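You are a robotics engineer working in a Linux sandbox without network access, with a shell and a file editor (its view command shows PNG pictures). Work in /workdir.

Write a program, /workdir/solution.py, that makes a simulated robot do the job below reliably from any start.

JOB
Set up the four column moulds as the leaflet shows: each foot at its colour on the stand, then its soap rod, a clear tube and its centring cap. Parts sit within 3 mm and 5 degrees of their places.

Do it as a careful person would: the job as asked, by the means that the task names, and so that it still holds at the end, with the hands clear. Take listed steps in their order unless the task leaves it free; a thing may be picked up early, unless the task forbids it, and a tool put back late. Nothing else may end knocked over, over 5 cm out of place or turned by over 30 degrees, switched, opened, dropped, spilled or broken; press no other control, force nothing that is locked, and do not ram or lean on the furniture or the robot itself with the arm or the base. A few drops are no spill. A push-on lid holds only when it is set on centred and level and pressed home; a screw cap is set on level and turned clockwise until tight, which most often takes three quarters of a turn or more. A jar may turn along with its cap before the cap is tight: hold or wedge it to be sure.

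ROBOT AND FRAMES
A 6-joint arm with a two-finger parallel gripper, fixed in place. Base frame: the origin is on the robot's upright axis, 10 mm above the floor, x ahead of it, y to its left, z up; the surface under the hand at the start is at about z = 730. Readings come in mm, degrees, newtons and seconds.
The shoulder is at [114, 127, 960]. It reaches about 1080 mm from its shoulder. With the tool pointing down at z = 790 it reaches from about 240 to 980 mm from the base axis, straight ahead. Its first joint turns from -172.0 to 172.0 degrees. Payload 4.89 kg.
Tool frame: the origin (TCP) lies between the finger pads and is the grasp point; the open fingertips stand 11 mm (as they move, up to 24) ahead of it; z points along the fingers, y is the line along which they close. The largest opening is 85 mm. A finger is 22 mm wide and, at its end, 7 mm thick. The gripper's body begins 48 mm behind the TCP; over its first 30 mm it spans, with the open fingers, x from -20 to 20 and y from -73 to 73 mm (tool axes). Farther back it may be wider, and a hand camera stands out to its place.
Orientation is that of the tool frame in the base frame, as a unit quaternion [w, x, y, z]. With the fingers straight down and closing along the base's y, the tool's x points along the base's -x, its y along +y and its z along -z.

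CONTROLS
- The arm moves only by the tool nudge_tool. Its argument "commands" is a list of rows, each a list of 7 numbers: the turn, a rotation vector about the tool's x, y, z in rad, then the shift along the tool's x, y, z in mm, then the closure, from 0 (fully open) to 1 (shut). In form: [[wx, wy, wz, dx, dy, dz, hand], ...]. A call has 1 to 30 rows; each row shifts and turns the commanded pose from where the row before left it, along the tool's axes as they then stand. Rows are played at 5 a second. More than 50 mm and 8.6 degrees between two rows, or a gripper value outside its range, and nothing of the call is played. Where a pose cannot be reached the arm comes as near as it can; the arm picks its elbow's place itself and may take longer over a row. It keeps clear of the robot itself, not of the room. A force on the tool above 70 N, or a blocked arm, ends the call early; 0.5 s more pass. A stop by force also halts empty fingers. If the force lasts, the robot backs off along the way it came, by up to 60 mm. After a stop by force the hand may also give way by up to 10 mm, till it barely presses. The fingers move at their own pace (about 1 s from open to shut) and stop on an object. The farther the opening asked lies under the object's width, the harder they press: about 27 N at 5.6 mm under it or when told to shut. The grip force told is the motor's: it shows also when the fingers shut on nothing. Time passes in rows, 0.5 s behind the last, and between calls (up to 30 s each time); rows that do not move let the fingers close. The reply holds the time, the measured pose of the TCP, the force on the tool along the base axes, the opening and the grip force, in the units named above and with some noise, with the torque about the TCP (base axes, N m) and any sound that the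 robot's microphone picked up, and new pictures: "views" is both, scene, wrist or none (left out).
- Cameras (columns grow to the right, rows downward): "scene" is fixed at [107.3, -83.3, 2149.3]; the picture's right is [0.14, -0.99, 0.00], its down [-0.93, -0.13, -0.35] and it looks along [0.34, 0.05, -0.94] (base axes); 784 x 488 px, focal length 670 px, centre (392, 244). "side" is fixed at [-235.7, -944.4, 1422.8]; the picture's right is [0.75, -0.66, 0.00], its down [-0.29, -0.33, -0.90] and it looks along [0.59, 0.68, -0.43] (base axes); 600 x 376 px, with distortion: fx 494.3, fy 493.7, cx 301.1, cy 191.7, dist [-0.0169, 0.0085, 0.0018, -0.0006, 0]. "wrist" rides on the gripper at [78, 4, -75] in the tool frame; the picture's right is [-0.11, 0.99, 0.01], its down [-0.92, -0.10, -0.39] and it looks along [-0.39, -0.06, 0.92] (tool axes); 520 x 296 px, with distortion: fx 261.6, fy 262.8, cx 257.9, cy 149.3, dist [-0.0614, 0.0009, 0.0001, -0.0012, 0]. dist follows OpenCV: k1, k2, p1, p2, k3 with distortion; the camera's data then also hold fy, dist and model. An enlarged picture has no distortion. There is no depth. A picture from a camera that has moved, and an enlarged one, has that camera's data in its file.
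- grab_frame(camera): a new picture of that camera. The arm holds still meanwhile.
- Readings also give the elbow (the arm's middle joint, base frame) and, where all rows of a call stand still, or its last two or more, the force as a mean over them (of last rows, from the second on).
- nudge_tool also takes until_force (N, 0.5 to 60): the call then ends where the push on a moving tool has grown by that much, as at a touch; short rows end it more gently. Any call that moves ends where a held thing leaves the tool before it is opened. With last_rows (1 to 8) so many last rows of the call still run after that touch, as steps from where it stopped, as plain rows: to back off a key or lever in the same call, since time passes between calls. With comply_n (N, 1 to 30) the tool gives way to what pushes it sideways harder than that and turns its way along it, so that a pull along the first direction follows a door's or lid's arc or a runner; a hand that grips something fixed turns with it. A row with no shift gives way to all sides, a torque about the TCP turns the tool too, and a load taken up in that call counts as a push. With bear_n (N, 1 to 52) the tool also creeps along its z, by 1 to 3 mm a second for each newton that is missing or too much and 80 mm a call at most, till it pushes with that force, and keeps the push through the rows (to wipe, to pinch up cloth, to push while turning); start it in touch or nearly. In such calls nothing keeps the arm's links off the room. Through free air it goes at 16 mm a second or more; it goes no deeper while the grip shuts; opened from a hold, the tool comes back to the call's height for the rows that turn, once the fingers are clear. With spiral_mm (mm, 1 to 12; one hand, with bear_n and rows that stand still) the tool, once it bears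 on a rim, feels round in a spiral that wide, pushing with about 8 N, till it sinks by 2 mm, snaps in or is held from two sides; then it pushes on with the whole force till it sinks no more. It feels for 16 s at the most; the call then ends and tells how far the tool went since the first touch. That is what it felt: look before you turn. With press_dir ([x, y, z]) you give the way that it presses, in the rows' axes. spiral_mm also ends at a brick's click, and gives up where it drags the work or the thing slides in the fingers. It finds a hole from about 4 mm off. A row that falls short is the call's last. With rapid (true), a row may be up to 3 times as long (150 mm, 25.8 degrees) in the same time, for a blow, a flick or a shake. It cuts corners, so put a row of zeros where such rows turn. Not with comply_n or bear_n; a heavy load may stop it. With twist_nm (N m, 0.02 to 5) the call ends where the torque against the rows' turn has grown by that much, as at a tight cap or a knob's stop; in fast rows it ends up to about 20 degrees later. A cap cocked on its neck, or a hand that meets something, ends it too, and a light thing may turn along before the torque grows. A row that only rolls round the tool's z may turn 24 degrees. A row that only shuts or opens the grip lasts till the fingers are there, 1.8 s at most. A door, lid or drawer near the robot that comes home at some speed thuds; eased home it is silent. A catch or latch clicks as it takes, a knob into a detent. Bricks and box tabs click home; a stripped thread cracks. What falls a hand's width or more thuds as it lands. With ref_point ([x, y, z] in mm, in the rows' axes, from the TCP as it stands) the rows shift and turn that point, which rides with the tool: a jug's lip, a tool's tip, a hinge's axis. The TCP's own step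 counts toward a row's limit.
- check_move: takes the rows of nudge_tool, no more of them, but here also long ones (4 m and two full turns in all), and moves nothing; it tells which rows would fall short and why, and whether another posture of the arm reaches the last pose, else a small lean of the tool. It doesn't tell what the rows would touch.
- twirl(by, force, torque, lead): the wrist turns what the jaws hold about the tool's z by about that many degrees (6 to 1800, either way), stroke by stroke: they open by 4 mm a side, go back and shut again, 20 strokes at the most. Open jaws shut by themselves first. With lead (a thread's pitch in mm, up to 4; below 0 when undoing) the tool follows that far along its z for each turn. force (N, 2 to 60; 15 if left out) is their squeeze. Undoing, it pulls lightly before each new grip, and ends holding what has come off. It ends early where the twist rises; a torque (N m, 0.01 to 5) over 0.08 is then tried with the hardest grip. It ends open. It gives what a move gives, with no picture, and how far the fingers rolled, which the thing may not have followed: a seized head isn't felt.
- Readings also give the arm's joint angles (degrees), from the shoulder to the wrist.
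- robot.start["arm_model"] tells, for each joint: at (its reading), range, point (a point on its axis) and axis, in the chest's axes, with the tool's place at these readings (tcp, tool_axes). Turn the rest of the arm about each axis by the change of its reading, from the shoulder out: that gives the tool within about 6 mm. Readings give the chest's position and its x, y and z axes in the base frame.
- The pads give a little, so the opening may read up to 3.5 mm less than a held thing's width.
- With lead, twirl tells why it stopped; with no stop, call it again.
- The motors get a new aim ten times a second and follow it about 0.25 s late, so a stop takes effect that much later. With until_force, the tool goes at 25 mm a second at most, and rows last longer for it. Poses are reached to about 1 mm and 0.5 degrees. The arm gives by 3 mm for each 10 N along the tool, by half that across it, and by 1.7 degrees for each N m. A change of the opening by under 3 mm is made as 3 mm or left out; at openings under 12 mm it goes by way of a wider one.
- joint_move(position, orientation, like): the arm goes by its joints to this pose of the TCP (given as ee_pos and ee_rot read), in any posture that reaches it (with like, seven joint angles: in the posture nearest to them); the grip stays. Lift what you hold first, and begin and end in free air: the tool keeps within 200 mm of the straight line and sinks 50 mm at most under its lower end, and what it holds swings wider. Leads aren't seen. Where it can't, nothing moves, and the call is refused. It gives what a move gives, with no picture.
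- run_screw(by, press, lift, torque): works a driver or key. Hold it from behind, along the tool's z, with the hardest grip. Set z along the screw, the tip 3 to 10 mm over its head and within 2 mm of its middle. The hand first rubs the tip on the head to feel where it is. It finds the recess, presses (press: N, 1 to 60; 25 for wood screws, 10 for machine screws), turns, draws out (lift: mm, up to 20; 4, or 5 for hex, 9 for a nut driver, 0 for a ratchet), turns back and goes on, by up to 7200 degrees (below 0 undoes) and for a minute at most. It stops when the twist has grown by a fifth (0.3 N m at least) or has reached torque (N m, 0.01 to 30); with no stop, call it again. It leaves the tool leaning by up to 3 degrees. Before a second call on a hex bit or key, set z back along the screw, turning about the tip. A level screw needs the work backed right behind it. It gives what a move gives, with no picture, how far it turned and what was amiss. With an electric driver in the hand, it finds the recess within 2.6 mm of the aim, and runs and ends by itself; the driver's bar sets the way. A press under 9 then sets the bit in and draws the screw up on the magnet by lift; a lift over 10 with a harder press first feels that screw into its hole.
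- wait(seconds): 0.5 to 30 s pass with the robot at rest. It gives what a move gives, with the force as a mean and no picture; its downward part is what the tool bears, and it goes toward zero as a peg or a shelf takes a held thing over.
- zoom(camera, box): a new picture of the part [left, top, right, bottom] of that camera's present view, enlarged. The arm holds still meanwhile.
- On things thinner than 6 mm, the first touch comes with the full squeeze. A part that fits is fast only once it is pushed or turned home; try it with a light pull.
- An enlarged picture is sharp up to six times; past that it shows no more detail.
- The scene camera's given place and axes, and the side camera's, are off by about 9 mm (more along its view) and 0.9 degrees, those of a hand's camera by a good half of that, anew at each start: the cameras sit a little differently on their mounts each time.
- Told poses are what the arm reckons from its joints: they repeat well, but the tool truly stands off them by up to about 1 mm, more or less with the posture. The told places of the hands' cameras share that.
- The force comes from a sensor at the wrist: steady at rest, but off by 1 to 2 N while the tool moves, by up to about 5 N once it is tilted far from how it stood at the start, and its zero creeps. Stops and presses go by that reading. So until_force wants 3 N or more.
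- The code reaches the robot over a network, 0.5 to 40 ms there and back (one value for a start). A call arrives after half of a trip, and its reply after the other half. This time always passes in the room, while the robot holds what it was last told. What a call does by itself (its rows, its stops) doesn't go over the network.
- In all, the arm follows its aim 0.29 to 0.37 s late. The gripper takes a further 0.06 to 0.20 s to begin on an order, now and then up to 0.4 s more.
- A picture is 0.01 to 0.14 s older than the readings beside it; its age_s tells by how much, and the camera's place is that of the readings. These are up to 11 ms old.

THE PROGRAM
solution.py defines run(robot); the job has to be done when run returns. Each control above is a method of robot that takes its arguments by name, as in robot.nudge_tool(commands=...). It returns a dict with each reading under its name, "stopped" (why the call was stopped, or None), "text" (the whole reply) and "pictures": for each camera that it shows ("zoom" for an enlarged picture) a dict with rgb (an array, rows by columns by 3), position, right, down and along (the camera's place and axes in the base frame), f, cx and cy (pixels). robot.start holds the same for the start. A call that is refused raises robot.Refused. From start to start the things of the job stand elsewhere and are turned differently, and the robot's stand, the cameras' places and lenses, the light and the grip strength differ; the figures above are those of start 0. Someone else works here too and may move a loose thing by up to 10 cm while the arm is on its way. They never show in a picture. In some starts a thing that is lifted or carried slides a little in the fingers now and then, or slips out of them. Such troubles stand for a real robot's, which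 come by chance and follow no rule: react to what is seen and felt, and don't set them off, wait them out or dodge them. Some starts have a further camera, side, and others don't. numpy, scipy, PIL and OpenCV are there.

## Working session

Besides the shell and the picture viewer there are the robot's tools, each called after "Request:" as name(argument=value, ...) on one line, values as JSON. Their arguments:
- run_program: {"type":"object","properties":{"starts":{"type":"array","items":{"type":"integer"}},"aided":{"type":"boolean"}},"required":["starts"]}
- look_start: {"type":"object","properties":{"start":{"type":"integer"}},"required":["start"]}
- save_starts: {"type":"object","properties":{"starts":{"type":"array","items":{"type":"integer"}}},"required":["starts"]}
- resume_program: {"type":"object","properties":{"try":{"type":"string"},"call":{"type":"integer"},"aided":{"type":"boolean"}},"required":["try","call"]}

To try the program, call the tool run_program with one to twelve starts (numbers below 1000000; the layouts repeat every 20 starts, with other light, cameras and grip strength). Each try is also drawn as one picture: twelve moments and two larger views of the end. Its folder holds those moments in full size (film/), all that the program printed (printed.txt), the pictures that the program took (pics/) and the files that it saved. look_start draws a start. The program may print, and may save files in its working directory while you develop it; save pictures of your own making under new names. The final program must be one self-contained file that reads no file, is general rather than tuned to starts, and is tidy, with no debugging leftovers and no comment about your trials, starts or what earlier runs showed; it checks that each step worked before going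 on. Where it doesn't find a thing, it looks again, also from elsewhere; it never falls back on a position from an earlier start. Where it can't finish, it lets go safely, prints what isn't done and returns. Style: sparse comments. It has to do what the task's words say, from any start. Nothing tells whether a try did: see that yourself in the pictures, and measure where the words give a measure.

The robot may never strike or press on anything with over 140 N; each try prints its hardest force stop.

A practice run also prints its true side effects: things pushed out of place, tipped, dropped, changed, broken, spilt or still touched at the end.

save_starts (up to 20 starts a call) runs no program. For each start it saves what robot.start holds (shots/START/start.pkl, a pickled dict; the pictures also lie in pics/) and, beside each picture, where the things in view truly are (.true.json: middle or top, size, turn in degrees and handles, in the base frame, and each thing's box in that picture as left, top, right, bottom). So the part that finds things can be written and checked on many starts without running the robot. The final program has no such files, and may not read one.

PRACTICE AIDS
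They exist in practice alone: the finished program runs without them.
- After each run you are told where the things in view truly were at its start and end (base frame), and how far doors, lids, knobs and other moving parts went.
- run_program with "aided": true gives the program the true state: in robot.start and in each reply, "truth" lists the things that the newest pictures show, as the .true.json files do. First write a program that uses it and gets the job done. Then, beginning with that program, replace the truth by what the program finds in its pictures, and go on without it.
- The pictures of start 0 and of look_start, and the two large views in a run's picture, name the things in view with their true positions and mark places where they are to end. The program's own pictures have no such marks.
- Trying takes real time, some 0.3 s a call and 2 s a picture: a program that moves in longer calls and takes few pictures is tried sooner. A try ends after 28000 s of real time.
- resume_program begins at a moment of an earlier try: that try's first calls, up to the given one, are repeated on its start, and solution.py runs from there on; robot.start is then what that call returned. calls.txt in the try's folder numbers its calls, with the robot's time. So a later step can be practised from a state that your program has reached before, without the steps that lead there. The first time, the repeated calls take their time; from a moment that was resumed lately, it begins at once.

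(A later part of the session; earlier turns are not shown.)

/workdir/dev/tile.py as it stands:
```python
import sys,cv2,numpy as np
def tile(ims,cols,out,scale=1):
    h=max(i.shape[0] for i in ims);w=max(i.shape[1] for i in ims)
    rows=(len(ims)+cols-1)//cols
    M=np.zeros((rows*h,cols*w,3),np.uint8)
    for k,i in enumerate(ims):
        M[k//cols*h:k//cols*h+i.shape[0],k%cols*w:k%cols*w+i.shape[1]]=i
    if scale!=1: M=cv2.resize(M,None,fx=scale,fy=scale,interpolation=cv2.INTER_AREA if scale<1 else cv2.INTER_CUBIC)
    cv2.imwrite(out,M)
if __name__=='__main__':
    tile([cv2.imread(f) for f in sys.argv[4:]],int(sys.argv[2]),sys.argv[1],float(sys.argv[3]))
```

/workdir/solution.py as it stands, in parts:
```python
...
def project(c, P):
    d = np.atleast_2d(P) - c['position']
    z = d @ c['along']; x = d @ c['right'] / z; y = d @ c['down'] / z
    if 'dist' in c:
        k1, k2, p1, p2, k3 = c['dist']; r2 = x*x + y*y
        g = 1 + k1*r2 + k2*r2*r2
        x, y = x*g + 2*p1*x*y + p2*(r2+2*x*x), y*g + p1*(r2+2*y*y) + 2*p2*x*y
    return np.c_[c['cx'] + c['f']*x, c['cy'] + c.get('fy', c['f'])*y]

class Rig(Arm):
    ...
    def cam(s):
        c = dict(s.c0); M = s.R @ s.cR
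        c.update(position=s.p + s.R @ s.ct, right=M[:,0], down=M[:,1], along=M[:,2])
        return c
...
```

View /workdir/my/t.png

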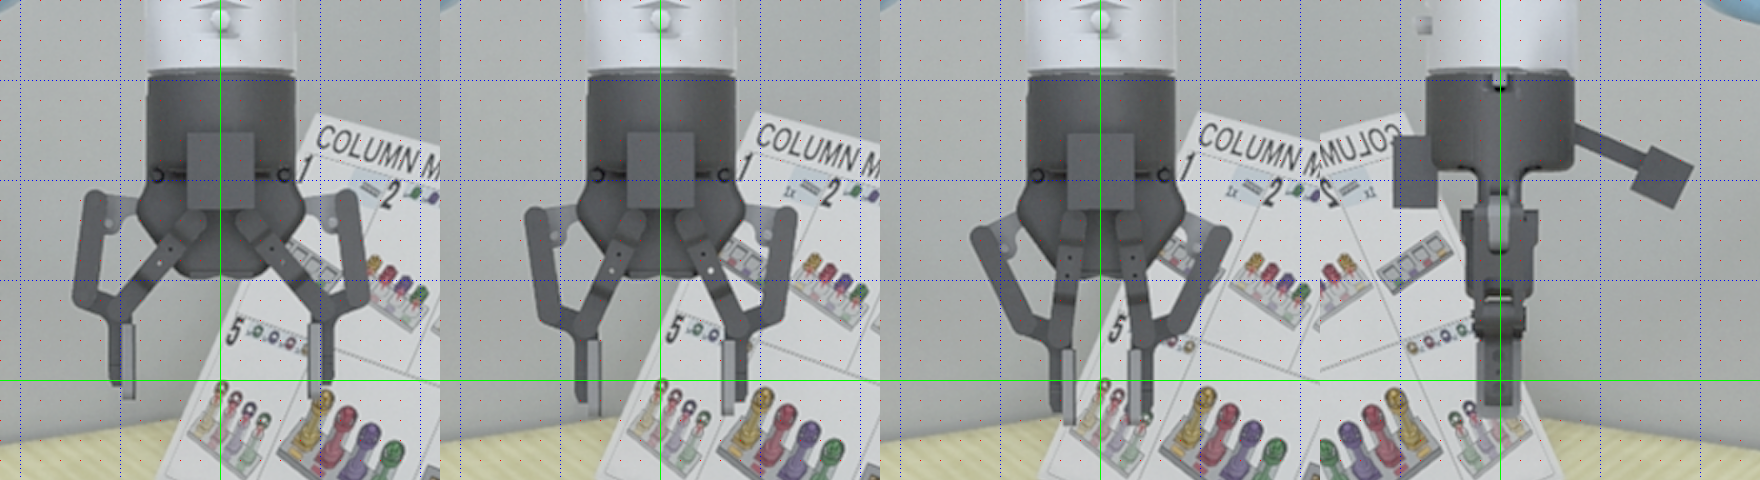

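```bash
cd /workdir
cat > dev/p1_geom.py <<'EOF'
"""Sets up the four column moulds: all feet, then the rods, the tubes and the caps.

Lengths are in mm, angles in degrees, poses are 4x4 matrices in the base frame.
"""
import itertools
from functools import cached_property

import cv2
import numpy as np
from scipy import ndimage
from scipy.spatial.transform import Rotation

COLOURS = ('yellow', 'red', 'purple', 'green')
STEPS = ('foot', 'rod', 'tube', 'cap')
UP = np.array([0., 0., 1.])


# ---------------------------------------------------------------- poses

def unit(v):
    return v / np.maximum(np.linalg.norm(v, axis=-1, keepdims=True), 1e-9)


def wrap(angle, period=360.):
    return (angle + period / 2) % period - period / 2


def frame(axes, origin):
    T = np.eye(4)
    T[:3, :3], T[:3, 3] = axes, origin
    return T


def shift(x=0., y=0., z=0.):
    return frame(np.eye(3), (x, y, z))


def turn(x=0., y=0., z=0.):
    return frame(cv2.Rodrigues(np.radians([x, y, z], dtype=float))[0], 0)


def inverse(T):
    return frame(T[:3, :3].T, -T[:3, 3] @ T[:3, :3])


def apply(T, points):
    return np.asarray(points) @ T[:3, :3].T + T[:3, 3]


def turn_of(T):
    return Rotation.from_matrix(T[:3, :3]).as_rotvec(degrees=True)


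def yaw_of(T):
    return np.degrees(np.arctan2(T[1, 0] - T[0, 1], T[0, 0] + T[1, 1]))


def tilt_of(T):
    return np.degrees(np.arccos(np.clip(T[2, 2], -1, 1)))


def distance(a, b):
    return np.linalg.norm(np.subtract(a, b), axis=-1)


def ray_box(starts, rays, low, high):
    """The stretch of each ray that lies inside an axis-parallel box."""
    rays = np.where(abs(rays) < 1e-9, 1e-9, rays)
    a, b = (low - starts) / rays, (high - starts) / rays
    return np.minimum(a, b).max(1), np.maximum(a, b).min(1)


# ---------------------------------------------------------------- the kit, at scale 1

def polygon(radii, count, start=0.):
    a = np.radians(start + np.arange(count) * 360 / count)
    return np.resize(radii, count)[:, None] * np.c_[np.cos(a), np.sin(a)]


def mirrored(half):
    half = np.array(half, float)
    return np.vstack([half, half[-2:0:-1] * (-1, 1)])


def rectangle(width, depth):
    return np.array([(-1, -1), (1, -1), (1, 1), (-1, 1)]) * (width / 2, depth / 2)


def circle(radius):
    return polygon(radius, 48)


SECTION = {
    'yellow': polygon((14., 8.2), 10, 90),
    'red': mirrored([(0, -12), (9, -2.5), (13, 4.5), (11.2, 10), (5.5, 11.2), (0, 7)]),
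    'purple': polygon(12.5, 6),
    'green': mirrored([(0, -14), (6.3, -7.6), (8, 0), (6.3, 7.6), (0, 14)]),
}
SYMMETRY = {'yellow': 5, 'red': 1, 'purple': 6, 'green': 2}
KEYED_SQUARE = np.array([(-27., -27), (13, -27), (27, -13), (27, 27), (-27, 27)])
POCKETS = [np.array([78. * k - 117, 8.5]) for k in range(4)]
LABEL_Y = -36.5
STAND_TOP = 21.
MAT_TOP = 8.
SEAT_HEIGHT = {'foot': 13., 'rod': 33., 'tube': 33., 'cap': 113.}


class Wall:
    """An outline swept along (offset, z) steps: upward for a solid, downward for a hole.

    first and last tell whether the flat faces at its two ends look up (1) or down (-1).
    """

    def __init__(self, outline, profile, first, last):
        self.profile = np.array(profile, float)
        along = unit(np.roll(outline, -1, 0) - outline)
        outward = np.c_[along[:, 1], -along[:, 0]]
        before = np.roll(outward, 1, 0)
        self.outline = outline
        self.mitre = (outward + before) / (1 + (outward * before).sum(1))[:, None]
        self.rings = [np.insert(outline + d * self.mitre, 2, z, 1) for d, z in self.profile]
        slopes = [(0, first)] + [unit(np.array([dz, -dr])) for dr, dz in np.diff(self.profile, axis=0)]
        self.normals = [np.insert(outward * r, 2, z, 1) for r, z in slopes + [(0, last)]]

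    def edges(self):
        for ring, below, above in zip(self.rings, self.normals, self.normals[1:]):
            yield from zip(ring, np.roll(ring, -1, 0), below, above)
        for ring, following, normals in zip(self.rings, self.rings[1:], self.normals[1:]):
            yield from zip(ring, following, normals, np.roll(normals, 1, 0))

    def cut(self, z):
        profile = self.profile[self.profile[:, 1].argsort()]
        if profile[0, 1] < z <= profile[-1, 1]:
            return self.outline + np.interp(z, profile[:, 1], profile[:, 0]) * self.mitre


class Shape:
    """Points along a part's edges, and its solid as voxels to tell what is hidden."""
    VOXEL = .5

    def __init__(self, walls, spacing=2.):
        samples = []
        for a, b, left, right in itertools.chain(*(wall.edges() for wall in walls)):
            n = max(1, round(distance(a, b) / spacing))
            samples += [(*(a + (b - a) * (i + .5) / n), *((b - a) / n), *left, *right) for i in range(n)]
        self.points, self.tangents, self.left, self.right = np.split(np.array(samples), 4, 1)
        self.sharp = (self.left * self.right).sum(1) < .93
        self.walls = walls
        corners = np.vstack([ring for wall in walls for ring in wall.rings])
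        self.low, self.high = corners.min(0), corners.max(0)
        self.middle = np.array([0, 0, self.high[2] / 2])
        self.radius = distance(corners, self.middle).max()

    @cached_property
    def solid(self):
        nx, ny, nz = ((self.high - self.low) / self.VOXEL).astype(int) + 2
        solid = np.zeros((nz, ny, nx), np.uint8)
        for k, layer in enumerate(solid):
            for wall in self.walls:
                outline = wall.cut((k + .5) * self.VOXEL)
                if outline is not None:
                    cells = ((outline - self.low[:2]) / self.VOXEL - .5) * 16
                    filled = int(wall.profile[-1, 1] > wall.profile[0, 1])
                    cv2.fillPoly(layer, [cells.round().astype(np.int32)], filled, shift=4)
        return ndimage.minimum_filter(solid, 3, mode='constant') > 0

    def hides(self, points, eye):
        rays = unit(eye - points)
        enter, leave = ray_box(points, rays, self.low, self.high)
        enter = np.maximum(enter, 1.)
        hidden = leave > enter
        reach = np.linspace(enter[hidden], leave[hidden], 40, axis=1)[..., None]
        cells = ((points[hidden, None] + reach * rays[hidden, None] - self.low) / self.VOXEL).astype(int)
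        hidden[hidden] = self.solid[cells[..., 2], cells[..., 1], cells[..., 0]].any(1)
        return hidden

    def seen_from(self, eye):
        """Indices of the points on creases and outlines that the eye sees."""
        rays = eye - self.points
        left, right = (self.left * rays).sum(1) > 0, (self.right * rays).sum(1) > 0
        index = np.flatnonzero((left != right) | (left & self.sharp))
        return index[~self.hides(self.points[index], eye)]


def block(outline, height, bevel):
    return Wall(outline, [(-bevel, 0), (0, bevel), (0, height - bevel), (-bevel, height)], -1, 1)


def stand_shape():
    walls = [block(rectangle(332, 104), STAND_TOP, 1.)]
    for pocket in POCKETS:
        walls.append(Wall(KEYED_SQUARE + pocket, [(2, 21), (.6, 19), (.6, 13)], 1, 1))
        walls.append(Wall(rectangle(40, 16) + (pocket[0], LABEL_Y), [(0, 21.3)], -1, 1))
    return Shape(walls, 4.)


def foot_shape(colour):
    return Shape([block(KEYED_SQUARE, 20, 1.2),
                  Wall(circle(22), [(0, 20), (0, 32.6), (-1.4, 34)], 1, 1),
                  Wall(SECTION[colour], [(1.9, 34), (.6, 32), (.6, 20)], 1, 1)])


def rod_shape(colour):
    return Shape([block(SECTION[colour], 108, 1.3)])


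def tube_shape():
    return Shape([Wall(circle(25.5), [(0, 0), (0, 90)], -1, 1),
                  Wall(circle(22.6), [(0, 90), (0, 0)], 1, -1)])


def cap_shape(colour):
    spokes = max(2, SYMMETRY[colour])
    spoke = rectangle(5, 9.5) + (0, 22.25)
    return Shape([block(circle(29.1), 16, .8),
                  Wall(circle(26.1), [(.8, 16), (0, 15), (0, 1), (.8, 0)], 1, -1),
                  Wall(circle(17.8), [(0, 10), (0, 16)], -1, 1),
                  Wall(SECTION[colour], [(1.7, 16), (.9, 15), (.9, 10)], 1, -1)]
                 + [Wall(spoke @ turn(z=360 * k / spokes)[:2, :2], [(0, 10), (0, 16)], -1, 1)
                    for k in range(spokes)])
EOF
cat > dev/p2_vision.py <<'EOF'


class Thing:
    """A part of the kit and what is known of its place."""

    def __init__(self, kind, colour, shape):
        self.kind, self.colour, self.shape = kind, colour, shape
        self.scale = .96
        self.pose = None

    def points(self, pose, local):
        return apply(pose, np.multiply(local, self.scale))

    def middle(self, pose=None):
        return self.points(self.pose if pose is None else pose, self.shape.middle)

    def posed(self, attitude, middle):
        return frame(attitude[:3, :3], middle - attitude[:3, :3] @ self.shape.middle * self.scale)

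    def hides(self, pose, points, eye):
        back = inverse(pose)
        return self.shape.hides(apply(back, points) / self.scale, apply(back, eye) / self.scale)


# ---------------------------------------------------------------- pictures

class Camera:
    """What has been learnt about a camera: the error of its told pose and its white."""

    def __init__(self):
        self.error = np.eye(4)
        self.white = np.ones(3)


class View:
    """An undistorted picture; screens are (thing, test) pairs for what blocks the sight."""

    def __init__(self, picture, camera, screens=()):
        self.rgb, self.camera, self.screens = np.asarray(picture['rgb']), camera, screens
        self.f = picture['f']
        self.centre = np.array([picture['cx'], picture['cy']]) - .5
        self.size = np.array(self.rgb.shape[1::-1])
        axes = Rotation.from_matrix(np.c_[picture['right'], picture['down'], picture['along']])
        self.told = frame(axes.as_matrix(), picture['position'])

    @property
    def pose(self):
        return self.told @ self.camera.error

    def project(self, points):
        q = apply(inverse(self.pose), points)
        return self.centre + self.f * q[..., :2] / np.maximum(q[..., 2:], 1)

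    def on_plane(self, pixels, z):
        pose = self.pose
        rays = np.insert((pixels - self.centre) / self.f, 2, 1, -1) @ pose[:3, :3].T
        return pose[:3, 3] + rays * (z - pose[2, 3]) / rays[..., 2:]

    def shows(self, pixels, border=3):
        return ((pixels > border) & (pixels < self.size - 1 - border)).all(-1)

    @cached_property
    def channels(self):
        """Brightness and two colour differences, each in units of its noise."""
        mix = np.float32([[.3, .59, .11], [.5, -.42, -.08], [-.17, -.33, .5]])
        image = cv2.GaussianBlur(self.rgb.astype(np.float32) @ mix.T, (0, 0), .9)
        grain = abs(image[2::3, 2::3] - image[:-2:3, 2::3] - image[2::3, :-2:3] + image[:-2:3, :-2:3])
        noise = np.median(grain[grain[..., 0] > 0], axis=0)
        return image / np.hypot(noise, np.float32([.3, .15, .15]))

    def edges_of(self, thing, pose):
        """A thing's visible edge points, with their pixels, normals and lengths in the picture."""
        eye = self.pose[:3, 3]
        index = thing.shape.seen_from(apply(inverse(pose), eye) / thing.scale)
        points = thing.points(pose, thing.shape.points[index])
        pixels = self.project(points)
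        along = self.project(points + thing.shape.tangents[index] @ pose[:3, :3].T) - pixels
        length = np.linalg.norm(along, axis=1) * distance(points, eye) / self.f
        keep = self.shows(pixels) & (length > .15)
        for owner, hides in self.screens:
            if owner is not thing:
                keep[keep] = ~hides(points[keep], eye)
        return points[keep], pixels[keep], unit(along[keep, ::-1] * (-1, 1)), length[keep]

    def edges_across(self, pixels, normals, reach):
        """Offsets and strengths (0 to 1) of the picture's edges along each normal."""
        steps = np.arange(-reach - 2, reach + 3, dtype=np.float32)
        line = pixels[:, None] + steps[:, None] * normals[:, None]
        aside = normals[:, None, ::-1] * (-2, 2)
        a, b, c = (cv2.remap(self.channels, (line + k * aside).astype(np.float32), None,
                             cv2.INTER_LINEAR, borderMode=cv2.BORDER_REPLICATE) for k in (-1, 0, 1))
        profile = (a + b + c) / 3
        slope = np.linalg.norm(profile[:, 2:] - profile[:, :-2], axis=2)
        askew = np.linalg.norm((a - c)[:, 2:-2], axis=2) / 2
        before, here, after = slope[:, :-2], slope[:, 1:-1], slope[:, 2:]
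        peak = (here >= before) & (here > after)
        offsets = steps[2:-2] + peak * (after - before) / (2 * np.maximum(2 * here - before - after, 1e-6))
        nearby = ndimage.maximum_filter1d(here, 9, axis=1)
        return offsets, peak * here ** 2 / (here ** 2 + 9 + (2.5 * askew) ** 2 + (.2 * nearby) ** 2)


# ---------------------------------------------------------------- fitting shapes to pictures

FREE = (10, 10, 10, 10, 10, 20)
LEVEL = (10, 10, 10, 0, 0, 10)
SLIDING = (10, 10, .3, 0, 0, 10)


class Matches:
    """The picture's edges near a thing's edge points, and how those points move with the unknowns."""

    def __init__(self, view, thing, pose, width):
        points, pixels, normals, self.length = view.edges_of(thing, pose)
        camera = view.pose
        q = apply(inverse(camera), points)
        local = np.c_[normals, -(normals * q[:, :2]).sum(1) / q[:, 2]]
        world = local @ camera[:3, :3].T
        lever = points - thing.middle(pose)
        self.jacobian = np.c_[world, np.radians(np.cross(lever, world)), (lever * world).sum(1) / 100,
                              -local, -np.radians(np.cross(q, local))]
        pixel = q[:, 2:] / view.f
        self.width = np.maximum(width, .7 * pixel)
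        self.offsets = self.strengths = np.zeros((0, 1))
        if len(points):
            offsets, self.strengths = view.edges_across(pixels, normals, int(2.5 * width / pixel.mean()) + 3)
            self.offsets = offsets * pixel

    def weights(self, step):
        miss = self.offsets - (self.jacobian @ step)[:, None]
        return self.strengths * np.exp(-.5 * (miss / self.width) ** 2)

    def equations(self, step):
        weights = self.weights(step)
        weights *= self.length[:, None] / (weights.sum(1, keepdims=True) + .3) / self.width ** 2 / 10
        return (self.jacobian.T * weights.sum(1)) @ self.jacobian, (weights * self.offsets).sum(1) @ self.jacobian


def fit(thing, pose, views, freedom=FREE, widths=(2, 1, .5, .25), axes=np.eye(4), scale=0., camera=(0, 0)):
    """Moves a thing's edges onto those in the pictures; gives its pose and the share that match.

    freedom is the expected error of the pose (shift, turn) in the given axes, scale that of the
    thing's size in percent, camera that of the camera's mount. The last two are changed in place.
    """
    spread = np.diag(np.r_[freedom, scale, np.repeat(camera, 3)].astype(float))
    spread[:3], spread[3:6] = axes[:3, :3] @ spread[:3], axes[:3, :3] @ spread[3:6]
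    spent = np.zeros(13)
    for width in (*widths, widths[-1]):
        matches = [Matches(view, thing, pose, width) for view in views]
        step = np.zeros(13)
        for _ in range(5):
            matrices, sides = zip(*(m.equations(step) for m in matches))
            change = np.linalg.solve(sum(matrices) + np.eye(13), sum(sides) - spent)
            step = spread @ change
        spent += change
        middle = thing.middle(pose) + step[:3]
        thing.scale *= 1 + step[6] / 100
        pose = thing.posed(turn(*step[3:6]) @ pose, middle)
        views[0].camera.error = views[0].camera.error @ shift(*step[7:10]) @ turn(*step[10:])
    matched = sum(m.weights(step).max(1) @ m.length for m in matches)
    return pose, matched / (sum(m.length.sum() for m in matches) + 20)
EOF
cat > dev/lib.py <<'EOF'
import sys,glob,pickle,time
sys.path.insert(0,'/workdir/dev')
from tile import tile
for _f in sorted(glob.glob('/workdir/dev/p[0-9]_*.py')): exec(compile(open(_f).read(),_f,'exec'))
np.set_printoptions(suppress=True,precision=2,linewidth=170)
def draw(view,items,k=2,crop=None,gain=1):
    im=cv2.resize(np.ascontiguousarray(view.rgb[:,:,::-1]),None,fx=k,fy=k,interpolation=cv2.INTER_CUBIC)
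    if gain!=1: im=np.clip((im-np.median(im,axis=(0,1)))*gain+110,0,255).astype(np.uint8)
    for th,pose in items:
        P,u,n,L=view.edges_of(th,pose)
        if not len(P): continue
        w=Matches(view,th,pose,.25).weights(np.zeros(13)).max(1)
        for p,s in zip((u+.5)*k-.5,w): cv2.circle(im,tuple((p*16).astype(int).tolist()),12,(255,255,255) if s>.4 else (255,0,255),-1,cv2.LINE_AA,4)
    if crop:
        c=((view.project(items[0][0].middle(items[0][1]))+.5)*k); im=cv2.getRectSubPix(im,crop,(float(round(c[0])+.5),float(round(c[1])+.5)))
    return im
def fmt(th,T): return f'{th.middle(T).round(1)} yaw {yaw_of(T):.1f} tilt {tilt_of(T):.1f}'
def make(name):
    c=name.split()[0]
    if 'stand' in name: return Thing('stand',None,stand_shape())
    if 'tube' in name: return Thing('tube',None,tube_shape())
    k=name.split()[-1]; return Thing(k,c,globals()[k+'_shape'](c))
EOF
cat > dev/t1.py <<'EOF'
from lib import *
import json
def ld(f):
    d=json.load(open(f+'.json')); d['rgb']=cv2.imread(f+'.png')[:,:,::-1]; return View(d,Camera())
for a,b in (('011_zoom','012_zoom'),('010_zoom','012_zoom'),('006_zoom','000_scene'),('003_zoom','007_zoom')):
    A,B=ld('runs/002_start8/pics/'+a),ld('runs/002_start8/pics/'+b); k=B.f/A.f
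    W=np.float32([[k,0,B.centre[0]-k*A.centre[0]],[0,k,B.centre[1]-k*A.centre[1]]]); g=lambda v:v.rgb.mean(2).astype(np.float32)
    _,W2=cv2.findTransformECC(cv2.GaussianBlur(g(A),(0,0),.8/k),g(B),W.copy(),cv2.MOTION_AFFINE,(3,100,1e-6),None,1)
    print(a,b,round(k,3),(W2-W)@np.r_[A.size/2,1],'scale',(W2[0,0]/k).round(4),(W2[1,1]/k).round(4))
D,st=pickle.load(open('dev/d8.pkl','rb')); cam=Camera()
T={t['name']:t for t in st['truth']}
for name,t in T.items():
    th=make(name); V=[View(d['pic'],cam) for d in D if d['tag']==(name if 'stand' not in name else 'stand')]
    P=th.posed(turn(z=t['yaw']),np.array(t['centre'])); t0=time.time(); th.shape.solid; t1=time.time()
    if 'stand' in name:
        th.scale=.99; P,s=fit(th,P,V,LEVEL,(5,3,2,1,.5,.25),scale=3,camera=(5,.6)); sc=th.scale; print(sc,cam.error[:3,3],turn_of(cam.error))
    else: th.scale=sc; P,s=fit(th,P,V)
    print(name,t['centre'],t['yaw'],fmt(th,P),round(s,2),round(t1-t0,2),round(time.time()-t1,2))
EOF
python3 dev/t1.py
```

```text
011_zoom 012_zoom 0.335 [0.21 0.18] scale 0.9988 0.9961
010_zoom 012_zoom 0.501 [0.04 0.14] scale 1.0017 1.0014
006_zoom 000_scene 0.266 [-0.06 -0.04] scale 0.9972 0.9992
003_zoom 007_zoom 0.429 [ 0.09 -0.02] scale 1.0005 0.9993
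0.9807547079883044 [-3.12  5.55  0.06] [-0.29  0.2  -1.05]
column mould stand [481.0, -247.0, 755.0] 162.0 [ 487.7 -240.2  732.8] yaw 150.3 tilt 0.0 0.0 0.08 0.58
yellow mould foot [549.0, 60.0, 769.0] -96.0 [561.7  71.1 776. ] yaw -76.4 tilt 4.8 0.01 0.01 0.06
yellow soap star rod [389.0, -411.0, 809.0] -53.0 [ 391.3 -410.7  809.9] yaw -45.7 tilt 1.8 0.01 0.01 0.04
clear mould tube [582.0, -521.0, 797.0] -75.0 [ 587.  -516.4  790.8] yaw -70.6 tilt 14.8 0.0 0.02 0.05
yellow centring cap [386.0, 177.0, 760.0] -160.0 [374.6 168.1 747.6] yaw -130.8 tilt 6.2 0.0 0.01 0.07
red mould foot [379.0, 97.0, 769.0] 48.0 [361.1  75.9 756.1] yaw 67.7 tilt 8.7 0.01 0.01 0.06
red soap heart rod [550.0, -417.0, 809.0] 0.0 [ 553.8 -412.3  815. ] yaw 6.3 tilt 10.4 0.01 0.01 0.04
red centring cap [672.0, 225.0, 757.0] 21.0 [705.  228.5 760.9] yaw 27.1 tilt 17.0 0.0 0.01 0.07
purple mould foot [644.0, 11.0, 769.0] 118.0 [646.8   5.  783.9] yaw 138.0 tilt 5.2 0.01 0.01 0.06
purple soap hexagon rod [308.0, -410.0, 809.0] -2.0 [ 317.  -413.5  811.8] yaw 3.4 tilt 10.6 0.0 0.01 0.04
purple centring cap [541.0, 149.0, 760.0] 29.0 [523.1 131.3 751.3] yaw 56.4 tilt 9.8 0.0 0.01 0.08
green mould foot [466.0, 82.0, 769.0] -169.0 [476.9  56.9 774.2] yaw -148.9 tilt 9.8 0.02 0.01 0.06
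green soap leaf rod [468.0, -413.0, 809.0] 143.0 [ 467.8 -410.8  811.3] yaw 131.1 tilt 10.4 0.01 0.01 0.04
```

```bash
cd /workdir; python3 - <<'EOF'
s=open('dev/p2_vision.py').read()
s=s.replace("""            change = np.linalg.solve(sum(matrices) + np.eye(13), sum(sides) - spent)
""","""            change = np.linalg.solve(spread.T @ sum(matrices) @ spread + np.eye(13), sum(sides) @ spread - spent)
""")
open('dev/p2_vision.py','w').write(s)
s=open('dev/t1.py').read()
s=s[:s.index('import json')]+s[s.index("D,st="):]
s=s.replace("cam=Camera()","cam=Camera(); out={}")+"""    out[name]=(th,P,V)
pickle.dump((cam.error,sc,{n:o[1] for n,o in out.items()}),open('dev/fit8.pkl','wb'))
tile([draw(out[n][2][j],[out[n][:2]],crop=(520,520),gain=3 if 'tube' in n else 1) for n,j in (('yellow mould foot',1),('red soap heart rod',1),('purple centring cap',1),('clear mould tube',2),('column mould stand',6),('green mould foot',2))],3,'my/t.png')
"""
open('dev/t1.py','w').write(s)
EOF
python3 dev/t1.py
```

```text
0.9966032333825849 [-1.91 -3.36 -1.32] [ 0.25  0.27 -0.09]
column mould stand [481.0, -247.0, 755.0] 162.0 [ 480.6 -247.   755.1] yaw 162.0 tilt 0.0 0.52 0.06 0.56
yellow mould foot [549.0, 60.0, 769.0] -96.0 [549.2  60.  769.7] yaw -96.0 tilt 0.1 0.63 0.01 0.07
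yellow soap star rod [389.0, -411.0, 809.0] -53.0 [ 388.1 -412.1  809.6] yaw -53.1 tilt 0.4 0.7 0.01 0.05
clear mould tube [582.0, -521.0, 797.0] -75.0 [ 581.7 -521.1  796.9] yaw -81.0 tilt 0.0 0.67 0.02 0.04
yellow centring cap [386.0, 177.0, 760.0] -160.0 [386.3 176.7 760.4] yaw -160.1 tilt 0.1 0.48 0.01 0.08
red mould foot [379.0, 97.0, 769.0] 48.0 [379.1  96.6 769.7] yaw 47.8 tilt 0.2 0.57 0.01 0.06
red soap heart rod [550.0, -417.0, 809.0] 0.0 [ 550.  -417.2  809.9] yaw 0.3 tilt 0.2 0.71 0.01 0.05
red centring cap [672.0, 225.0, 757.0] 21.0 [672.1 224.7 757.1] yaw 21.0 tilt 9.0 0.51 0.01 0.09
purple mould foot [644.0, 11.0, 769.0] 118.0 [643.7  11.2 769.9] yaw 118.0 tilt 0.1 0.61 0.01 0.07
purple soap hexagon rod [308.0, -410.0, 809.0] -2.0 [ 308.  -410.2  809.7] yaw -2.2 tilt 0.1 0.74 0.01 0.04
purple centring cap [541.0, 149.0, 760.0] 29.0 [541.1 148.8 760.5] yaw 29.3 tilt 0.2 0.49 0.01 0.08
green mould foot [466.0, 82.0, 769.0] -169.0 [466.   81.9 769.4] yaw -169.4 tilt 0.1 0.65 0.01 0.06
green soap leaf rod [468.0, -413.0, 809.0] 143.0 [ 467.8 -413.7  810. ] yaw 143.4 tilt 0.1 0.73 0.01 0.04
```

View /workdir/my/t.png

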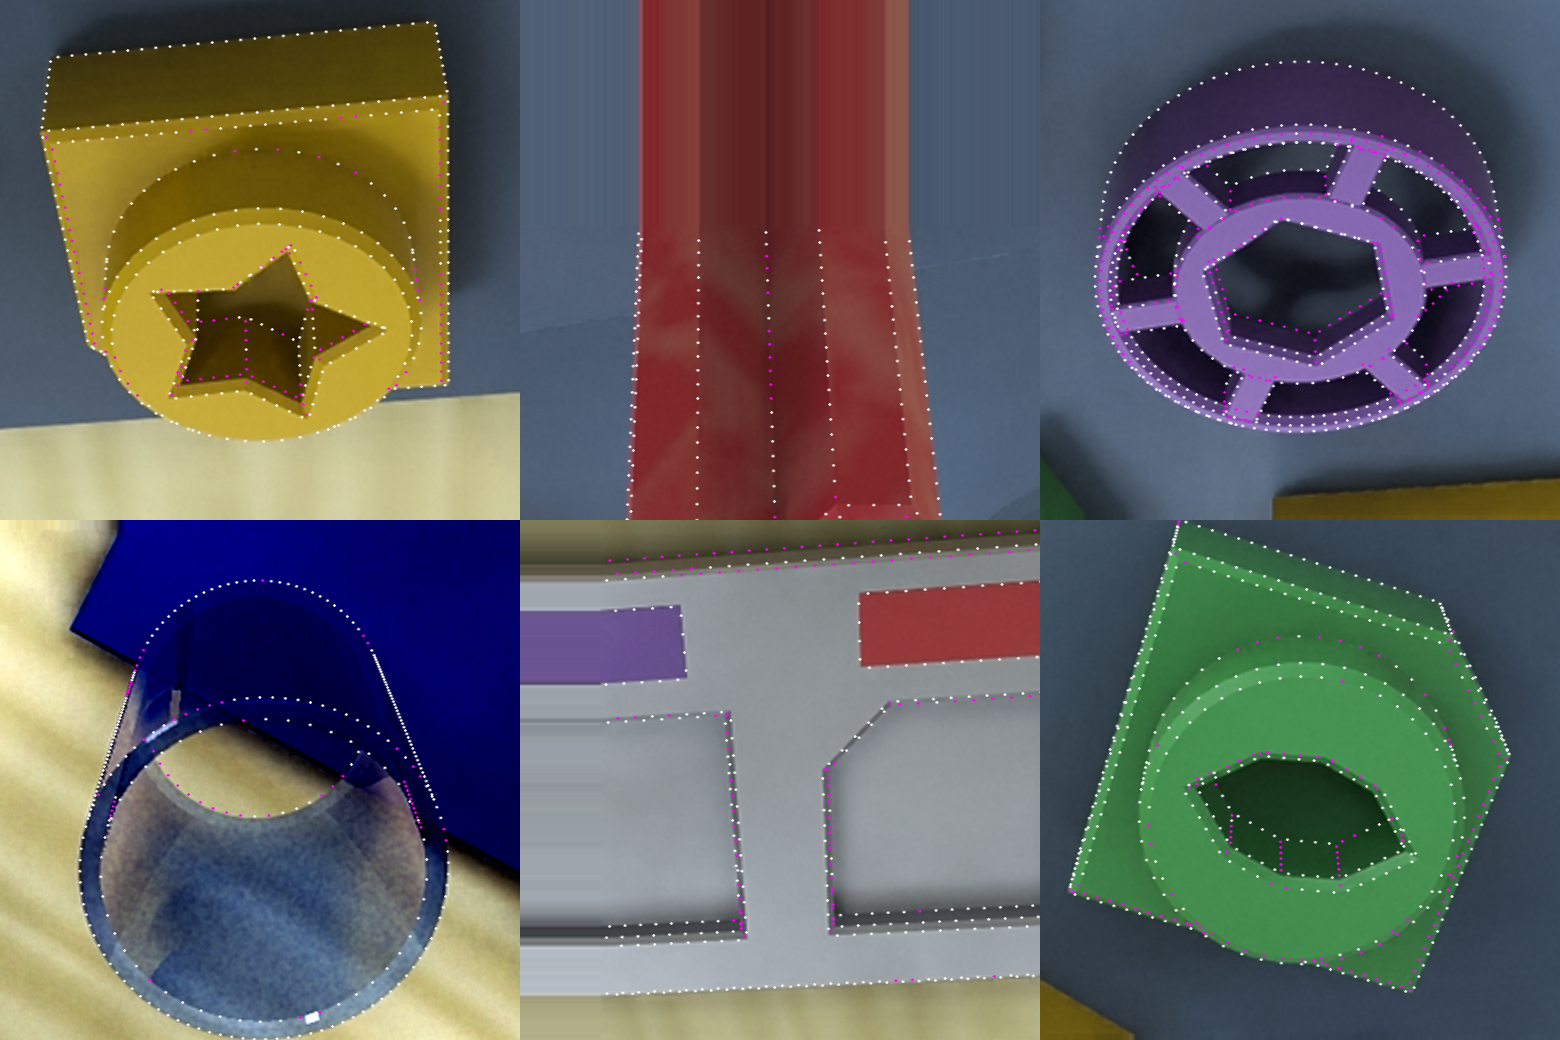

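```bash
cd /workdir; cat > dev/t2.py <<'EOF'
from lib import *
D,st=pickle.load(open('dev/d8.pkl','rb')); cam=Camera(); cam.error,sc,PO=pickle.load(open('dev/fit8.pkl','rb'))
def ks(h,c): return np.array([(-h,-h),(c,-h),(h,-c),(h,h),(-h,h)],float)
def sec(c,p): return {'yellow':lambda:polygon((p['sR'],p['sr']),10,90),'red':lambda:mirrored([(0,p['h0']),(p['h1x'],p['h1y']),(p['h2x'],p['h2y']),(p['h3x'],p['h3y']),(p['h4x'],p['h4y']),(0,p['h5'])]),'purple':lambda:polygon(p['hex'],6),'green':lambda:mirrored([(0,-p['l0']),(p['l1x'],-p['l1y']),(p['l2'],0),(p['l1x'],p['l1y']),(0,p['l0'])])}[c]()
def stand(c,p):
    walls=[block(rectangle(p['L'],p['W']),21,p['b'])]
    for k in range(4):
        walls+=[Wall(KEYED_SQUARE+(78*k-117+p['px'],p['py']),[(p['o'],21),(p['i'],p['z1']),(p['i'],p['z0'])],1,1),Wall(rectangle(p['lw'],p['lh'])+(78*k-117+p['lx'],p['ly']),[(0,p['lz'])],-1,1)]
    return Shape(walls,4.)
K=dict(stand=(stand,dict(L=332,W=104,b=1,px=0,py=8.5,o=2,i=.6,z1=19,z0=13,lw=40,lh=16,lx=0,ly=-36.5,lz=21.3)),
foot=(lambda c,p:Shape([Wall(ks(p['h'],p['c']),[(-p['b0'],0),(0,p['b0']),(0,p['z']-p['b']),(-p['b'],p['z'])],-1,1),Wall(circle(p['r']),[(0,p['z']),(0,p['z2']),(-p['rb'],p['top'])],1,1),Wall(SECTION[c],[(p['o'],p['top']),(p['i'],p['z3']),(p['i'],p['z4'])],1,1)]),dict(h=27,c=13,b0=1.2,b=1.2,z=20,r=22,z2=32.6,rb=1.4,top=34,o=1.9,i=.6,z3=32,z4=20)),
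rod=(lambda c,p:Shape([Wall(sec(c,p),[(-p['b'],0),(0,p['bz']),(0,108-p['bz']),(-p['b'],108)],-1,1)]),dict(b=1.3,bz=1.3,sR=14,sr=8.2,h0=-12,h1x=9,h1y=-2.5,h2x=13,h2y=4.5,h3x=11.2,h3y=10,h4x=5.5,h4y=11.2,h5=7,hex=12.5,l0=14,l1x=6.3,l1y=7.6,l2=8)),
tube=(lambda c,p:Shape([Wall(circle(p['R']),[(0,0),(0,p['H'])],-1,1),Wall(circle(p['r']),[(0,p['H']),(0,0)],1,-1)]),dict(R=25.5,r=22.6,H=90)),
cap=(lambda c,p:Shape([block(circle(p['R']),16,p['b']),Wall(circle(p['r']),[(p['rb'],16),(0,16-p['rb']),(0,p['rb']),(p['rb'],0)],1,-1),Wall(circle(p['hub']),[(0,p['hz']),(0,p['ht'])],-1,1),Wall(SECTION[c],[(p['o'],p['ht']),(p['i'],p['z']),(p['i'],p['z2'])],1,-1)]+[Wall((rectangle(p['sw'],9.5)+(0,22.25))@turn(z=360*k/max(2,SYMMETRY[c]))[:2,:2],[(0,p['sz']),(0,p['st'])],-1,1) for k in range(max(2,SYMMETRY[c]))]),dict(R=29.1,b=.8,r=26.1,rb=.8,hub=17.8,hz=10,ht=16,o=1.7,i=.9,z=15,z2=10,sw=5,sz=10,st=16)))
for kind,(mk,p) in K.items():
    names=[n for n in PO if n.endswith(kind)]
    V={n:[View(d['pic'],cam) for d in D if d['tag']==(n if kind!='stand' else 'stand')] for n in names}
    def score(p,keep=False):
        s=0
        for n in names:
            th=Thing(kind,None,mk(n.split()[0],p)); th.scale=sc; T,q=fit(th,PO[n],V[n],widths=(.2,)); s+=q
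            if keep: PO[n]=T
        return s/len(names)
    best=score(p); s0=best
    for st_ in (.4,.4,.2,.1):
        for k in p:
            for d in (st_,-st_):
                q=dict(p); q[k]=round(q[k]+d,2); s=score(q)
                if s>best+1e-4: best,p=s,q; break
        score(p,True); best=score(p)
    print(kind,round(s0,3),round(best,3),p)
EOF
time python3 dev/t2.py
```

```text
stand 0.525 0.626 {'L': 331.1, 'W': 104.5, 'b': 1.2, 'px': 0, 'py': 8.0, 'o': 2.1, 'i': 0.5, 'z1': 19.5, 'z0': 12.9, 'lw': 40, 'lh': 16, 'lx': 0, 'ly': -37.0, 'lz': 21.2}
foot 0.578 0.611 {'h': 27, 'c': 13, 'b0': 1.1, 'b': 1.2, 'z': 20, 'r': 22, 'z2': 32.4, 'rb': 1.5, 'top': 34, 'o': 1.8, 'i': 0.6, 'z3': 32.8, 'z4': 20.2}
rod 0.687 0.715 {'b': 1.2, 'bz': 1.3, 'sR': 14, 'sr': 8.3, 'h0': -12.1, 'h1x': 9.2, 'h1y': -2.5, 'h2x': 13, 'h2y': 4.4, 'h3x': 11.3, 'h3y': 9.9, 'h4x': 5.5, 'h4y': 11.2, 'h5': 7, 'hex': 12.5, 'l0': 14, 'l1x': 6.3, 'l1y': 7.4, 'l2': 8.2}
tube 0.647 0.689 {'R': 25.6, 'r': 22.6, 'H': 88.9}
cap 0.429 0.586 {'R': 29.0, 'b': 0.1, 'r': 26.1, 'rb': 1.2, 'hub': 18.0, 'hz': 10.3, 'ht': 15.8, 'o': 1.6, 'i': 0.6, 'z': 15.2, 'z2': 11.1, 'sw': 5, 'sz': 10.4, 'st': 15.6}
real	1m5.316s
user	1m4.435s
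sys	0m0.411s
```

```bash
cd /workdir; python3 - <<'EOF'
s=open('dev/p1_geom.py').read()
for a,b in (("polygon((14., 8.2)","polygon((14., 8.3)"),("(0, -12), (9, -2.5), (13, 4.5), (11.2, 10)","(0, -12), (9.2, -2.5), (13, 4.5), (11.3, 10)"),("(6.3, -7.6), (8, 0), (6.3, 7.6)","(6.3, -7.5), (8.1, 0), (6.3, 7.5)"),
("117, 8.5]","117, 8.]"),("-36.5","-37."),("rectangle(332, 104), STAND_TOP, 1.)","rectangle(331, 104.4), STAND_TOP, 1.2)"),("[(2, 21), (.6, 19), (.6, 13)]","[(2.1, 21), (.6, 19.5), (.6, 13)]"),("(0, 21.3)","(0, 21.2)"),
("(0, 32.6), (-1.4, 34)","(0, 32.5), (-1.5, 34)"),("[(1.9, 34), (.6, 32), (.6, 20)]","[(1.8, 34), (.6, 32.8), (.6, 20)]"),("108, 1.3)","108, 1.2)"),("circle(25.5)","circle(25.6)"),
("[(.8, 16), (0, 15), (0, 1), (.8, 0)]","[(1.2, 16), (0, 14.8), (0, 1.2), (1.2, 0)]"),("circle(17.8), [(0, 10), (0, 16)]","circle(18), [(0, 10), (0, 15.8)]"),("[(1.7, 16), (.9, 15), (.9, 10)]","[(1.7, 15.8), (.6, 14.9), (.6, 11), (1.7, 10)]"),("[:2, :2], [(0, 10), (0, 16)]","[:2, :2], [(0, 10.2), (0, 15.7)]")):
    assert a in s,a; s=s.replace(a,b)
open('dev/p1_geom.py','w').write(s)
EOF
python3 dev/t1.py | head -6; cat > dev/t3.py <<'EOF'
from lib import *
D,st=pickle.load(open('dev/e8.pkl','rb')); cam=Camera(); cam.error,sc,PO=pickle.load(open('dev/fit8.pkl','rb'))
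ims=[]
for d in D:
    tag,n=d['tag'].split(' ',1)
    if tag=='hover':
        th=make(n); th.scale=sc; v=View(d['pic'],cam); T,s=fit(th,PO[n],[v]); print(n,fmt(th,PO[n]),fmt(th,T),s)
        if th.kind in('tube','cap'): ims.append(draw(v,[(th,T)],3,(760,800),gain=2))
tile(ims,2,'my/t.png')
EOF
python3 dev/t3.py
```

```text
0.9966170150983097 [-2.14 -3.66 -1.47] [ 0.2   0.31 -0.11]
column mould stand [481.0, -247.0, 755.0] 162.0 [ 480.5 -247.3  755. ] yaw 162.1 tilt 0.0 0.63 0.05 0.52
yellow mould foot [549.0, 60.0, 769.0] -96.0 [549.1  60.  769.5] yaw -95.9 tilt 0.2 0.63 0.01 0.06
yellow soap star rod [389.0, -411.0, 809.0] -53.0 [ 388.  -412.3  809.3] yaw -53.1 tilt 0.6 0.64 0.01 0.05
clear mould tube [582.0, -521.0, 797.0] -75.0 [ 581.6 -521.   796.7] yaw -81.6 tilt 0.1 0.63 0.02 0.04
yellow centring cap [386.0, 177.0, 760.0] -160.0 [386.3 176.7 760.3] yaw -160.0 tilt 0.0 0.53 0.01 0.08
yellow mould foot [549.1  60.  769.5] yaw -95.9 tilt 0.2 [548.9  60.2 769.6] yaw -96.0 tilt 0.1 0.6395028155516176
yellow soap star rod [ 388.  -412.3  809.3] yaw -53.1 tilt 0.6 [ 388.6 -412.8  809.5] yaw -53.3 tilt 1.1 0.5432658184096362
clear mould tube [ 581.6 -521.   796.7] yaw -81.6 tilt 0.1 [ 583.8 -521.5  795.2] yaw -82.2 tilt 2.2 0.4627833206902394
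yellow centring cap [386.3 176.7 760.3] yaw -160.0 tilt 0.0 [386.3 177.1 760.3] yaw -160.2 tilt 0.1 0.5466693661248493
```

View /workdir/my/t.png

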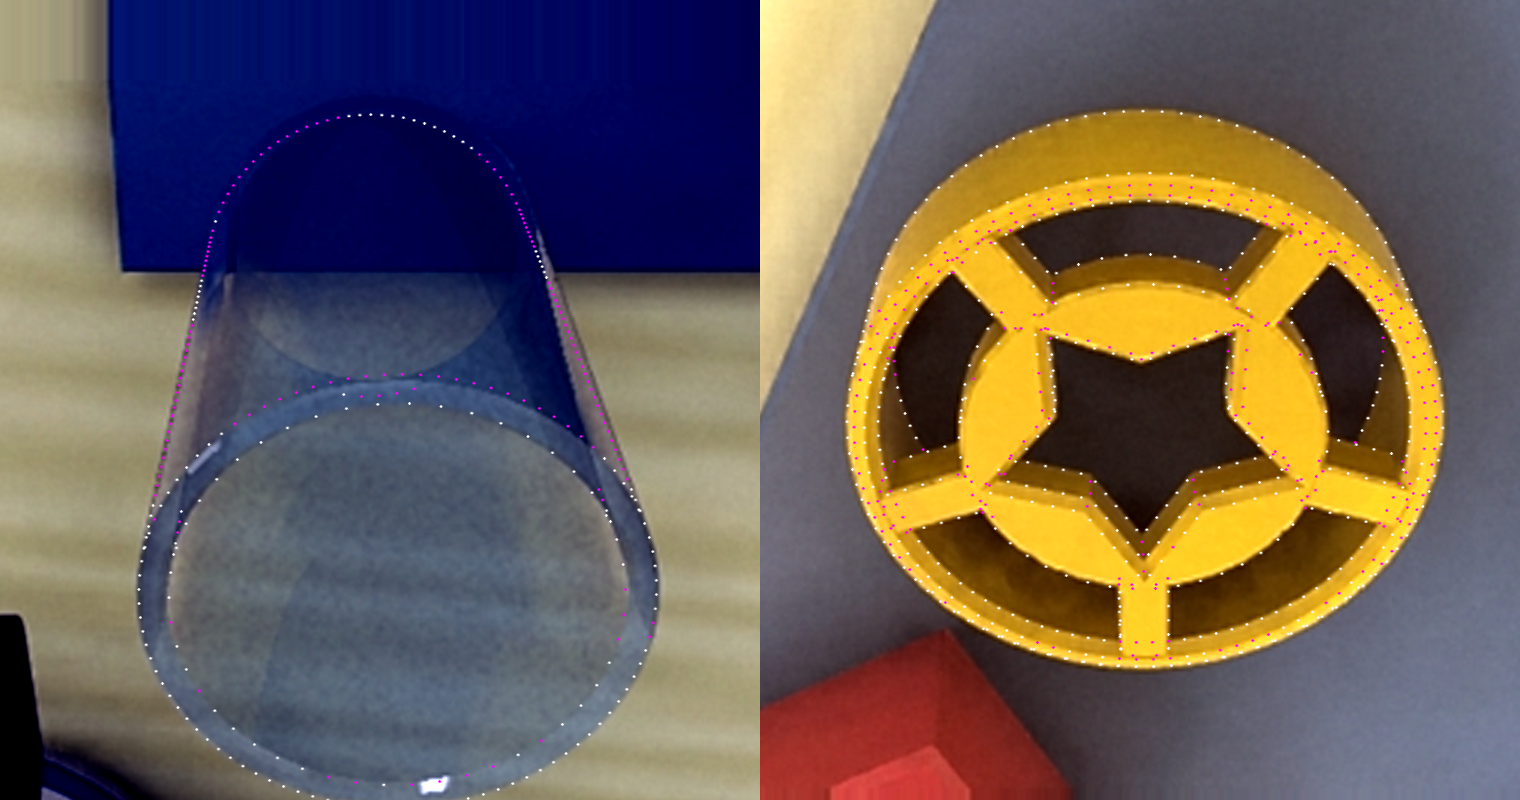

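```bash
cd /workdir; cat > dev/ed.py <<'EOF'
def ed(f,*pairs):
    f='/workdir/dev/'+f; s=open(f).read()
    for a,b in zip(pairs[::2],pairs[1::2]):
        assert s.count(a)==1,(s.count(a),a); s=s.replace(a,b)
    open(f,'w').write(s)
EOF
cd dev; python3 - <<'EOF'
from ed import ed
ed('p1_geom.py',"walls, spacing=2.):","walls, spacing=2., clear=False):","        self.walls = walls\n","        self.walls, self.clear = walls, clear\n",
"""        index = np.flatnonzero((left != right) | (left & self.sharp))
        return index[~self.hides(self.points[index], eye)]""","""        index = np.flatnonzero((left != right) | (self.sharp & (left | self.clear)))
        return index if self.clear else index[~self.hides(self.points[index], eye)]""",
"[(0, 90), (0, 0)], 1, -1)])","[(0, 90), (0, 0)], 1, -1)], clear=True)","block(circle(29.1), 16, .8)","Wall(circle(29), [(0, 0), (0, 16)], -1, 1)")
ed('p2_vision.py',"""

# ---------------------------------------------------------------- fitting""",'''

def mosaic(whole, tiles):
    """Joins enlarged pictures of one view, each at the brightness that the whole picture has there."""
    f = tiles[0]['f']
    corners = np.array([np.add((-t['cx'], -t['cy']), k * np.array(t['rgb'].shape[1::-1])) * f / t['f']
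                        for t in tiles for k in (0, 1)])
    centre, size = -corners.min(0), tuple(np.ptp(corners, axis=0).astype(int))

    def spread(picture, image, border=cv2.BORDER_REPLICATE):
        k = f / picture['f']
        origin = centre - .5 - k * (np.array([picture['cx'], picture['cy']]) - .5)
        return cv2.warpAffine(image, np.c_[k * np.eye(2), origin], size, borderMode=border)

    coarse = spread(whole, np.asarray(whole['rgb']))
    total, weights = coarse * np.float32(.01), np.full(coarse.shape[:2], .01, np.float32)
    for tile in tiles:
        ramps = [np.minimum(np.arange(n), np.arange(n)[::-1]).clip(0, 25) for n in tile['rgb'].shape[:2]]
        weight = spread(tile, np.outer(*ramps).astype(np.float32), cv2.BORDER_CONSTANT)
        x, y, w, h = cv2.boundingRect((weight > 0).astype(np.uint8))
        box = np.s_[y:y + h, x:x + w]
        image = spread(tile, np.asarray(tile['rgb']))[box]
        gain = np.median((coarse[box][::4, ::4] + 1.) / (image[::4, ::4] + 1.), axis=(0, 1))
        if DEBUG: print(gain/gain[1],gain[1].round(2),end=' ')
        total[box] += image * gain * weight[box][..., None]
        weights += weight
    rgb = (total / weights[..., None] + .5).clip(0, 255).astype(np.uint8)
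    return dict(tiles[0], rgb=rgb, cx=centre[0], cy=centre[1])


# ---------------------------------------------------------------- fitting''')
EOF
cd ..; python3 dev/t1.py | grep -i "tube\|cap"; python3 dev/t3.py | grep tube; cat > dev/t4.py <<'EOF'
import lib; from lib import *
ims=[]
for i in (8,2,10,4,7,16,18,3):
    lib.DEBUG=i==2
    d=pickle.load(open(f'dev/sv/{i}.pkl','rb')); t0=time.time(); m=mosaic(d['whole'],d['scene']); cam=Camera(); v=View(m,cam)
    T={}
    for t in d['truth']+d['start']['truth']: T[t['name'],tuple(t['centre'])]=t
    d['T']=list(T.values()); d['m']=m; pickle.dump(d,open(f'dev/sv/{i}.pkl','wb'))
    print(i,v.size,round(time.time()-t0,2),len(T))
    X,Y=np.meshgrid(np.arange(520,-700,-1.6),np.arange(1050,250,-1.6)); u=v.project(np.stack([Y,X,X*0+750],-1)).astype(np.float32)
    ims.append(cv2.remap(cv2.GaussianBlur(v.rgb[:,:,::-1],(0,0),1),u,None,cv2.INTER_LINEAR))
tile([ims[k] for k in (1,2,3,6)],2,'my/t.png')
EOF
python3 dev/t4.py; sed -i '/if DEBUG/d' dev/p2_vision.py
```

```text
clear mould tube [582.0, -521.0, 797.0] -75.0 [ 581.6 -521.   796.8] yaw -80.0 tilt 0.1 0.56 0.02 0.04
yellow centring cap [386.0, 177.0, 760.0] -160.0 [386.3 176.7 760.1] yaw -160.0 tilt 0.1 0.58 0.01 0.07
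red centring cap [672.0, 225.0, 757.0] 21.0 [672.  224.7 756.7] yaw 21.1 tilt 8.7 0.57 0.0 0.07
purple centring cap [541.0, 149.0, 760.0] 29.0 [541.  148.9 760.3] yaw 29.4 tilt 0.2 0.63 0.01 0.07
clear mould tube [ 581.6 -521.   796.8] yaw -80.0 tilt 0.1 [ 581.7 -521.2  796.3] yaw -78.9 tilt 0.4 0.5552516042605503
8 [1884 1311] 0.34 16
[1. 1. 1.] 1.05 [1. 1. 1.] 1.05 [1.   1.   1.01] 1.05 [1. 1. 1.] 1.04 [1. 1. 1.] 1.04 [1. 1. 1.] 1.04 [1. 1. 1.] 1.03 [1. 1. 1.] 1.03 [1. 1. 1.] 1.03 2 [1755 1082] 0.25 16
10 [1696 1796] 0.5 16
4 [1872 1536] 0.41 16
7 [1737  996] 0.23 16
16 [1684 1031] 0.22 16
18 [1664 1094] 0.23 16
3 [1761 1389] 0.3 16
```

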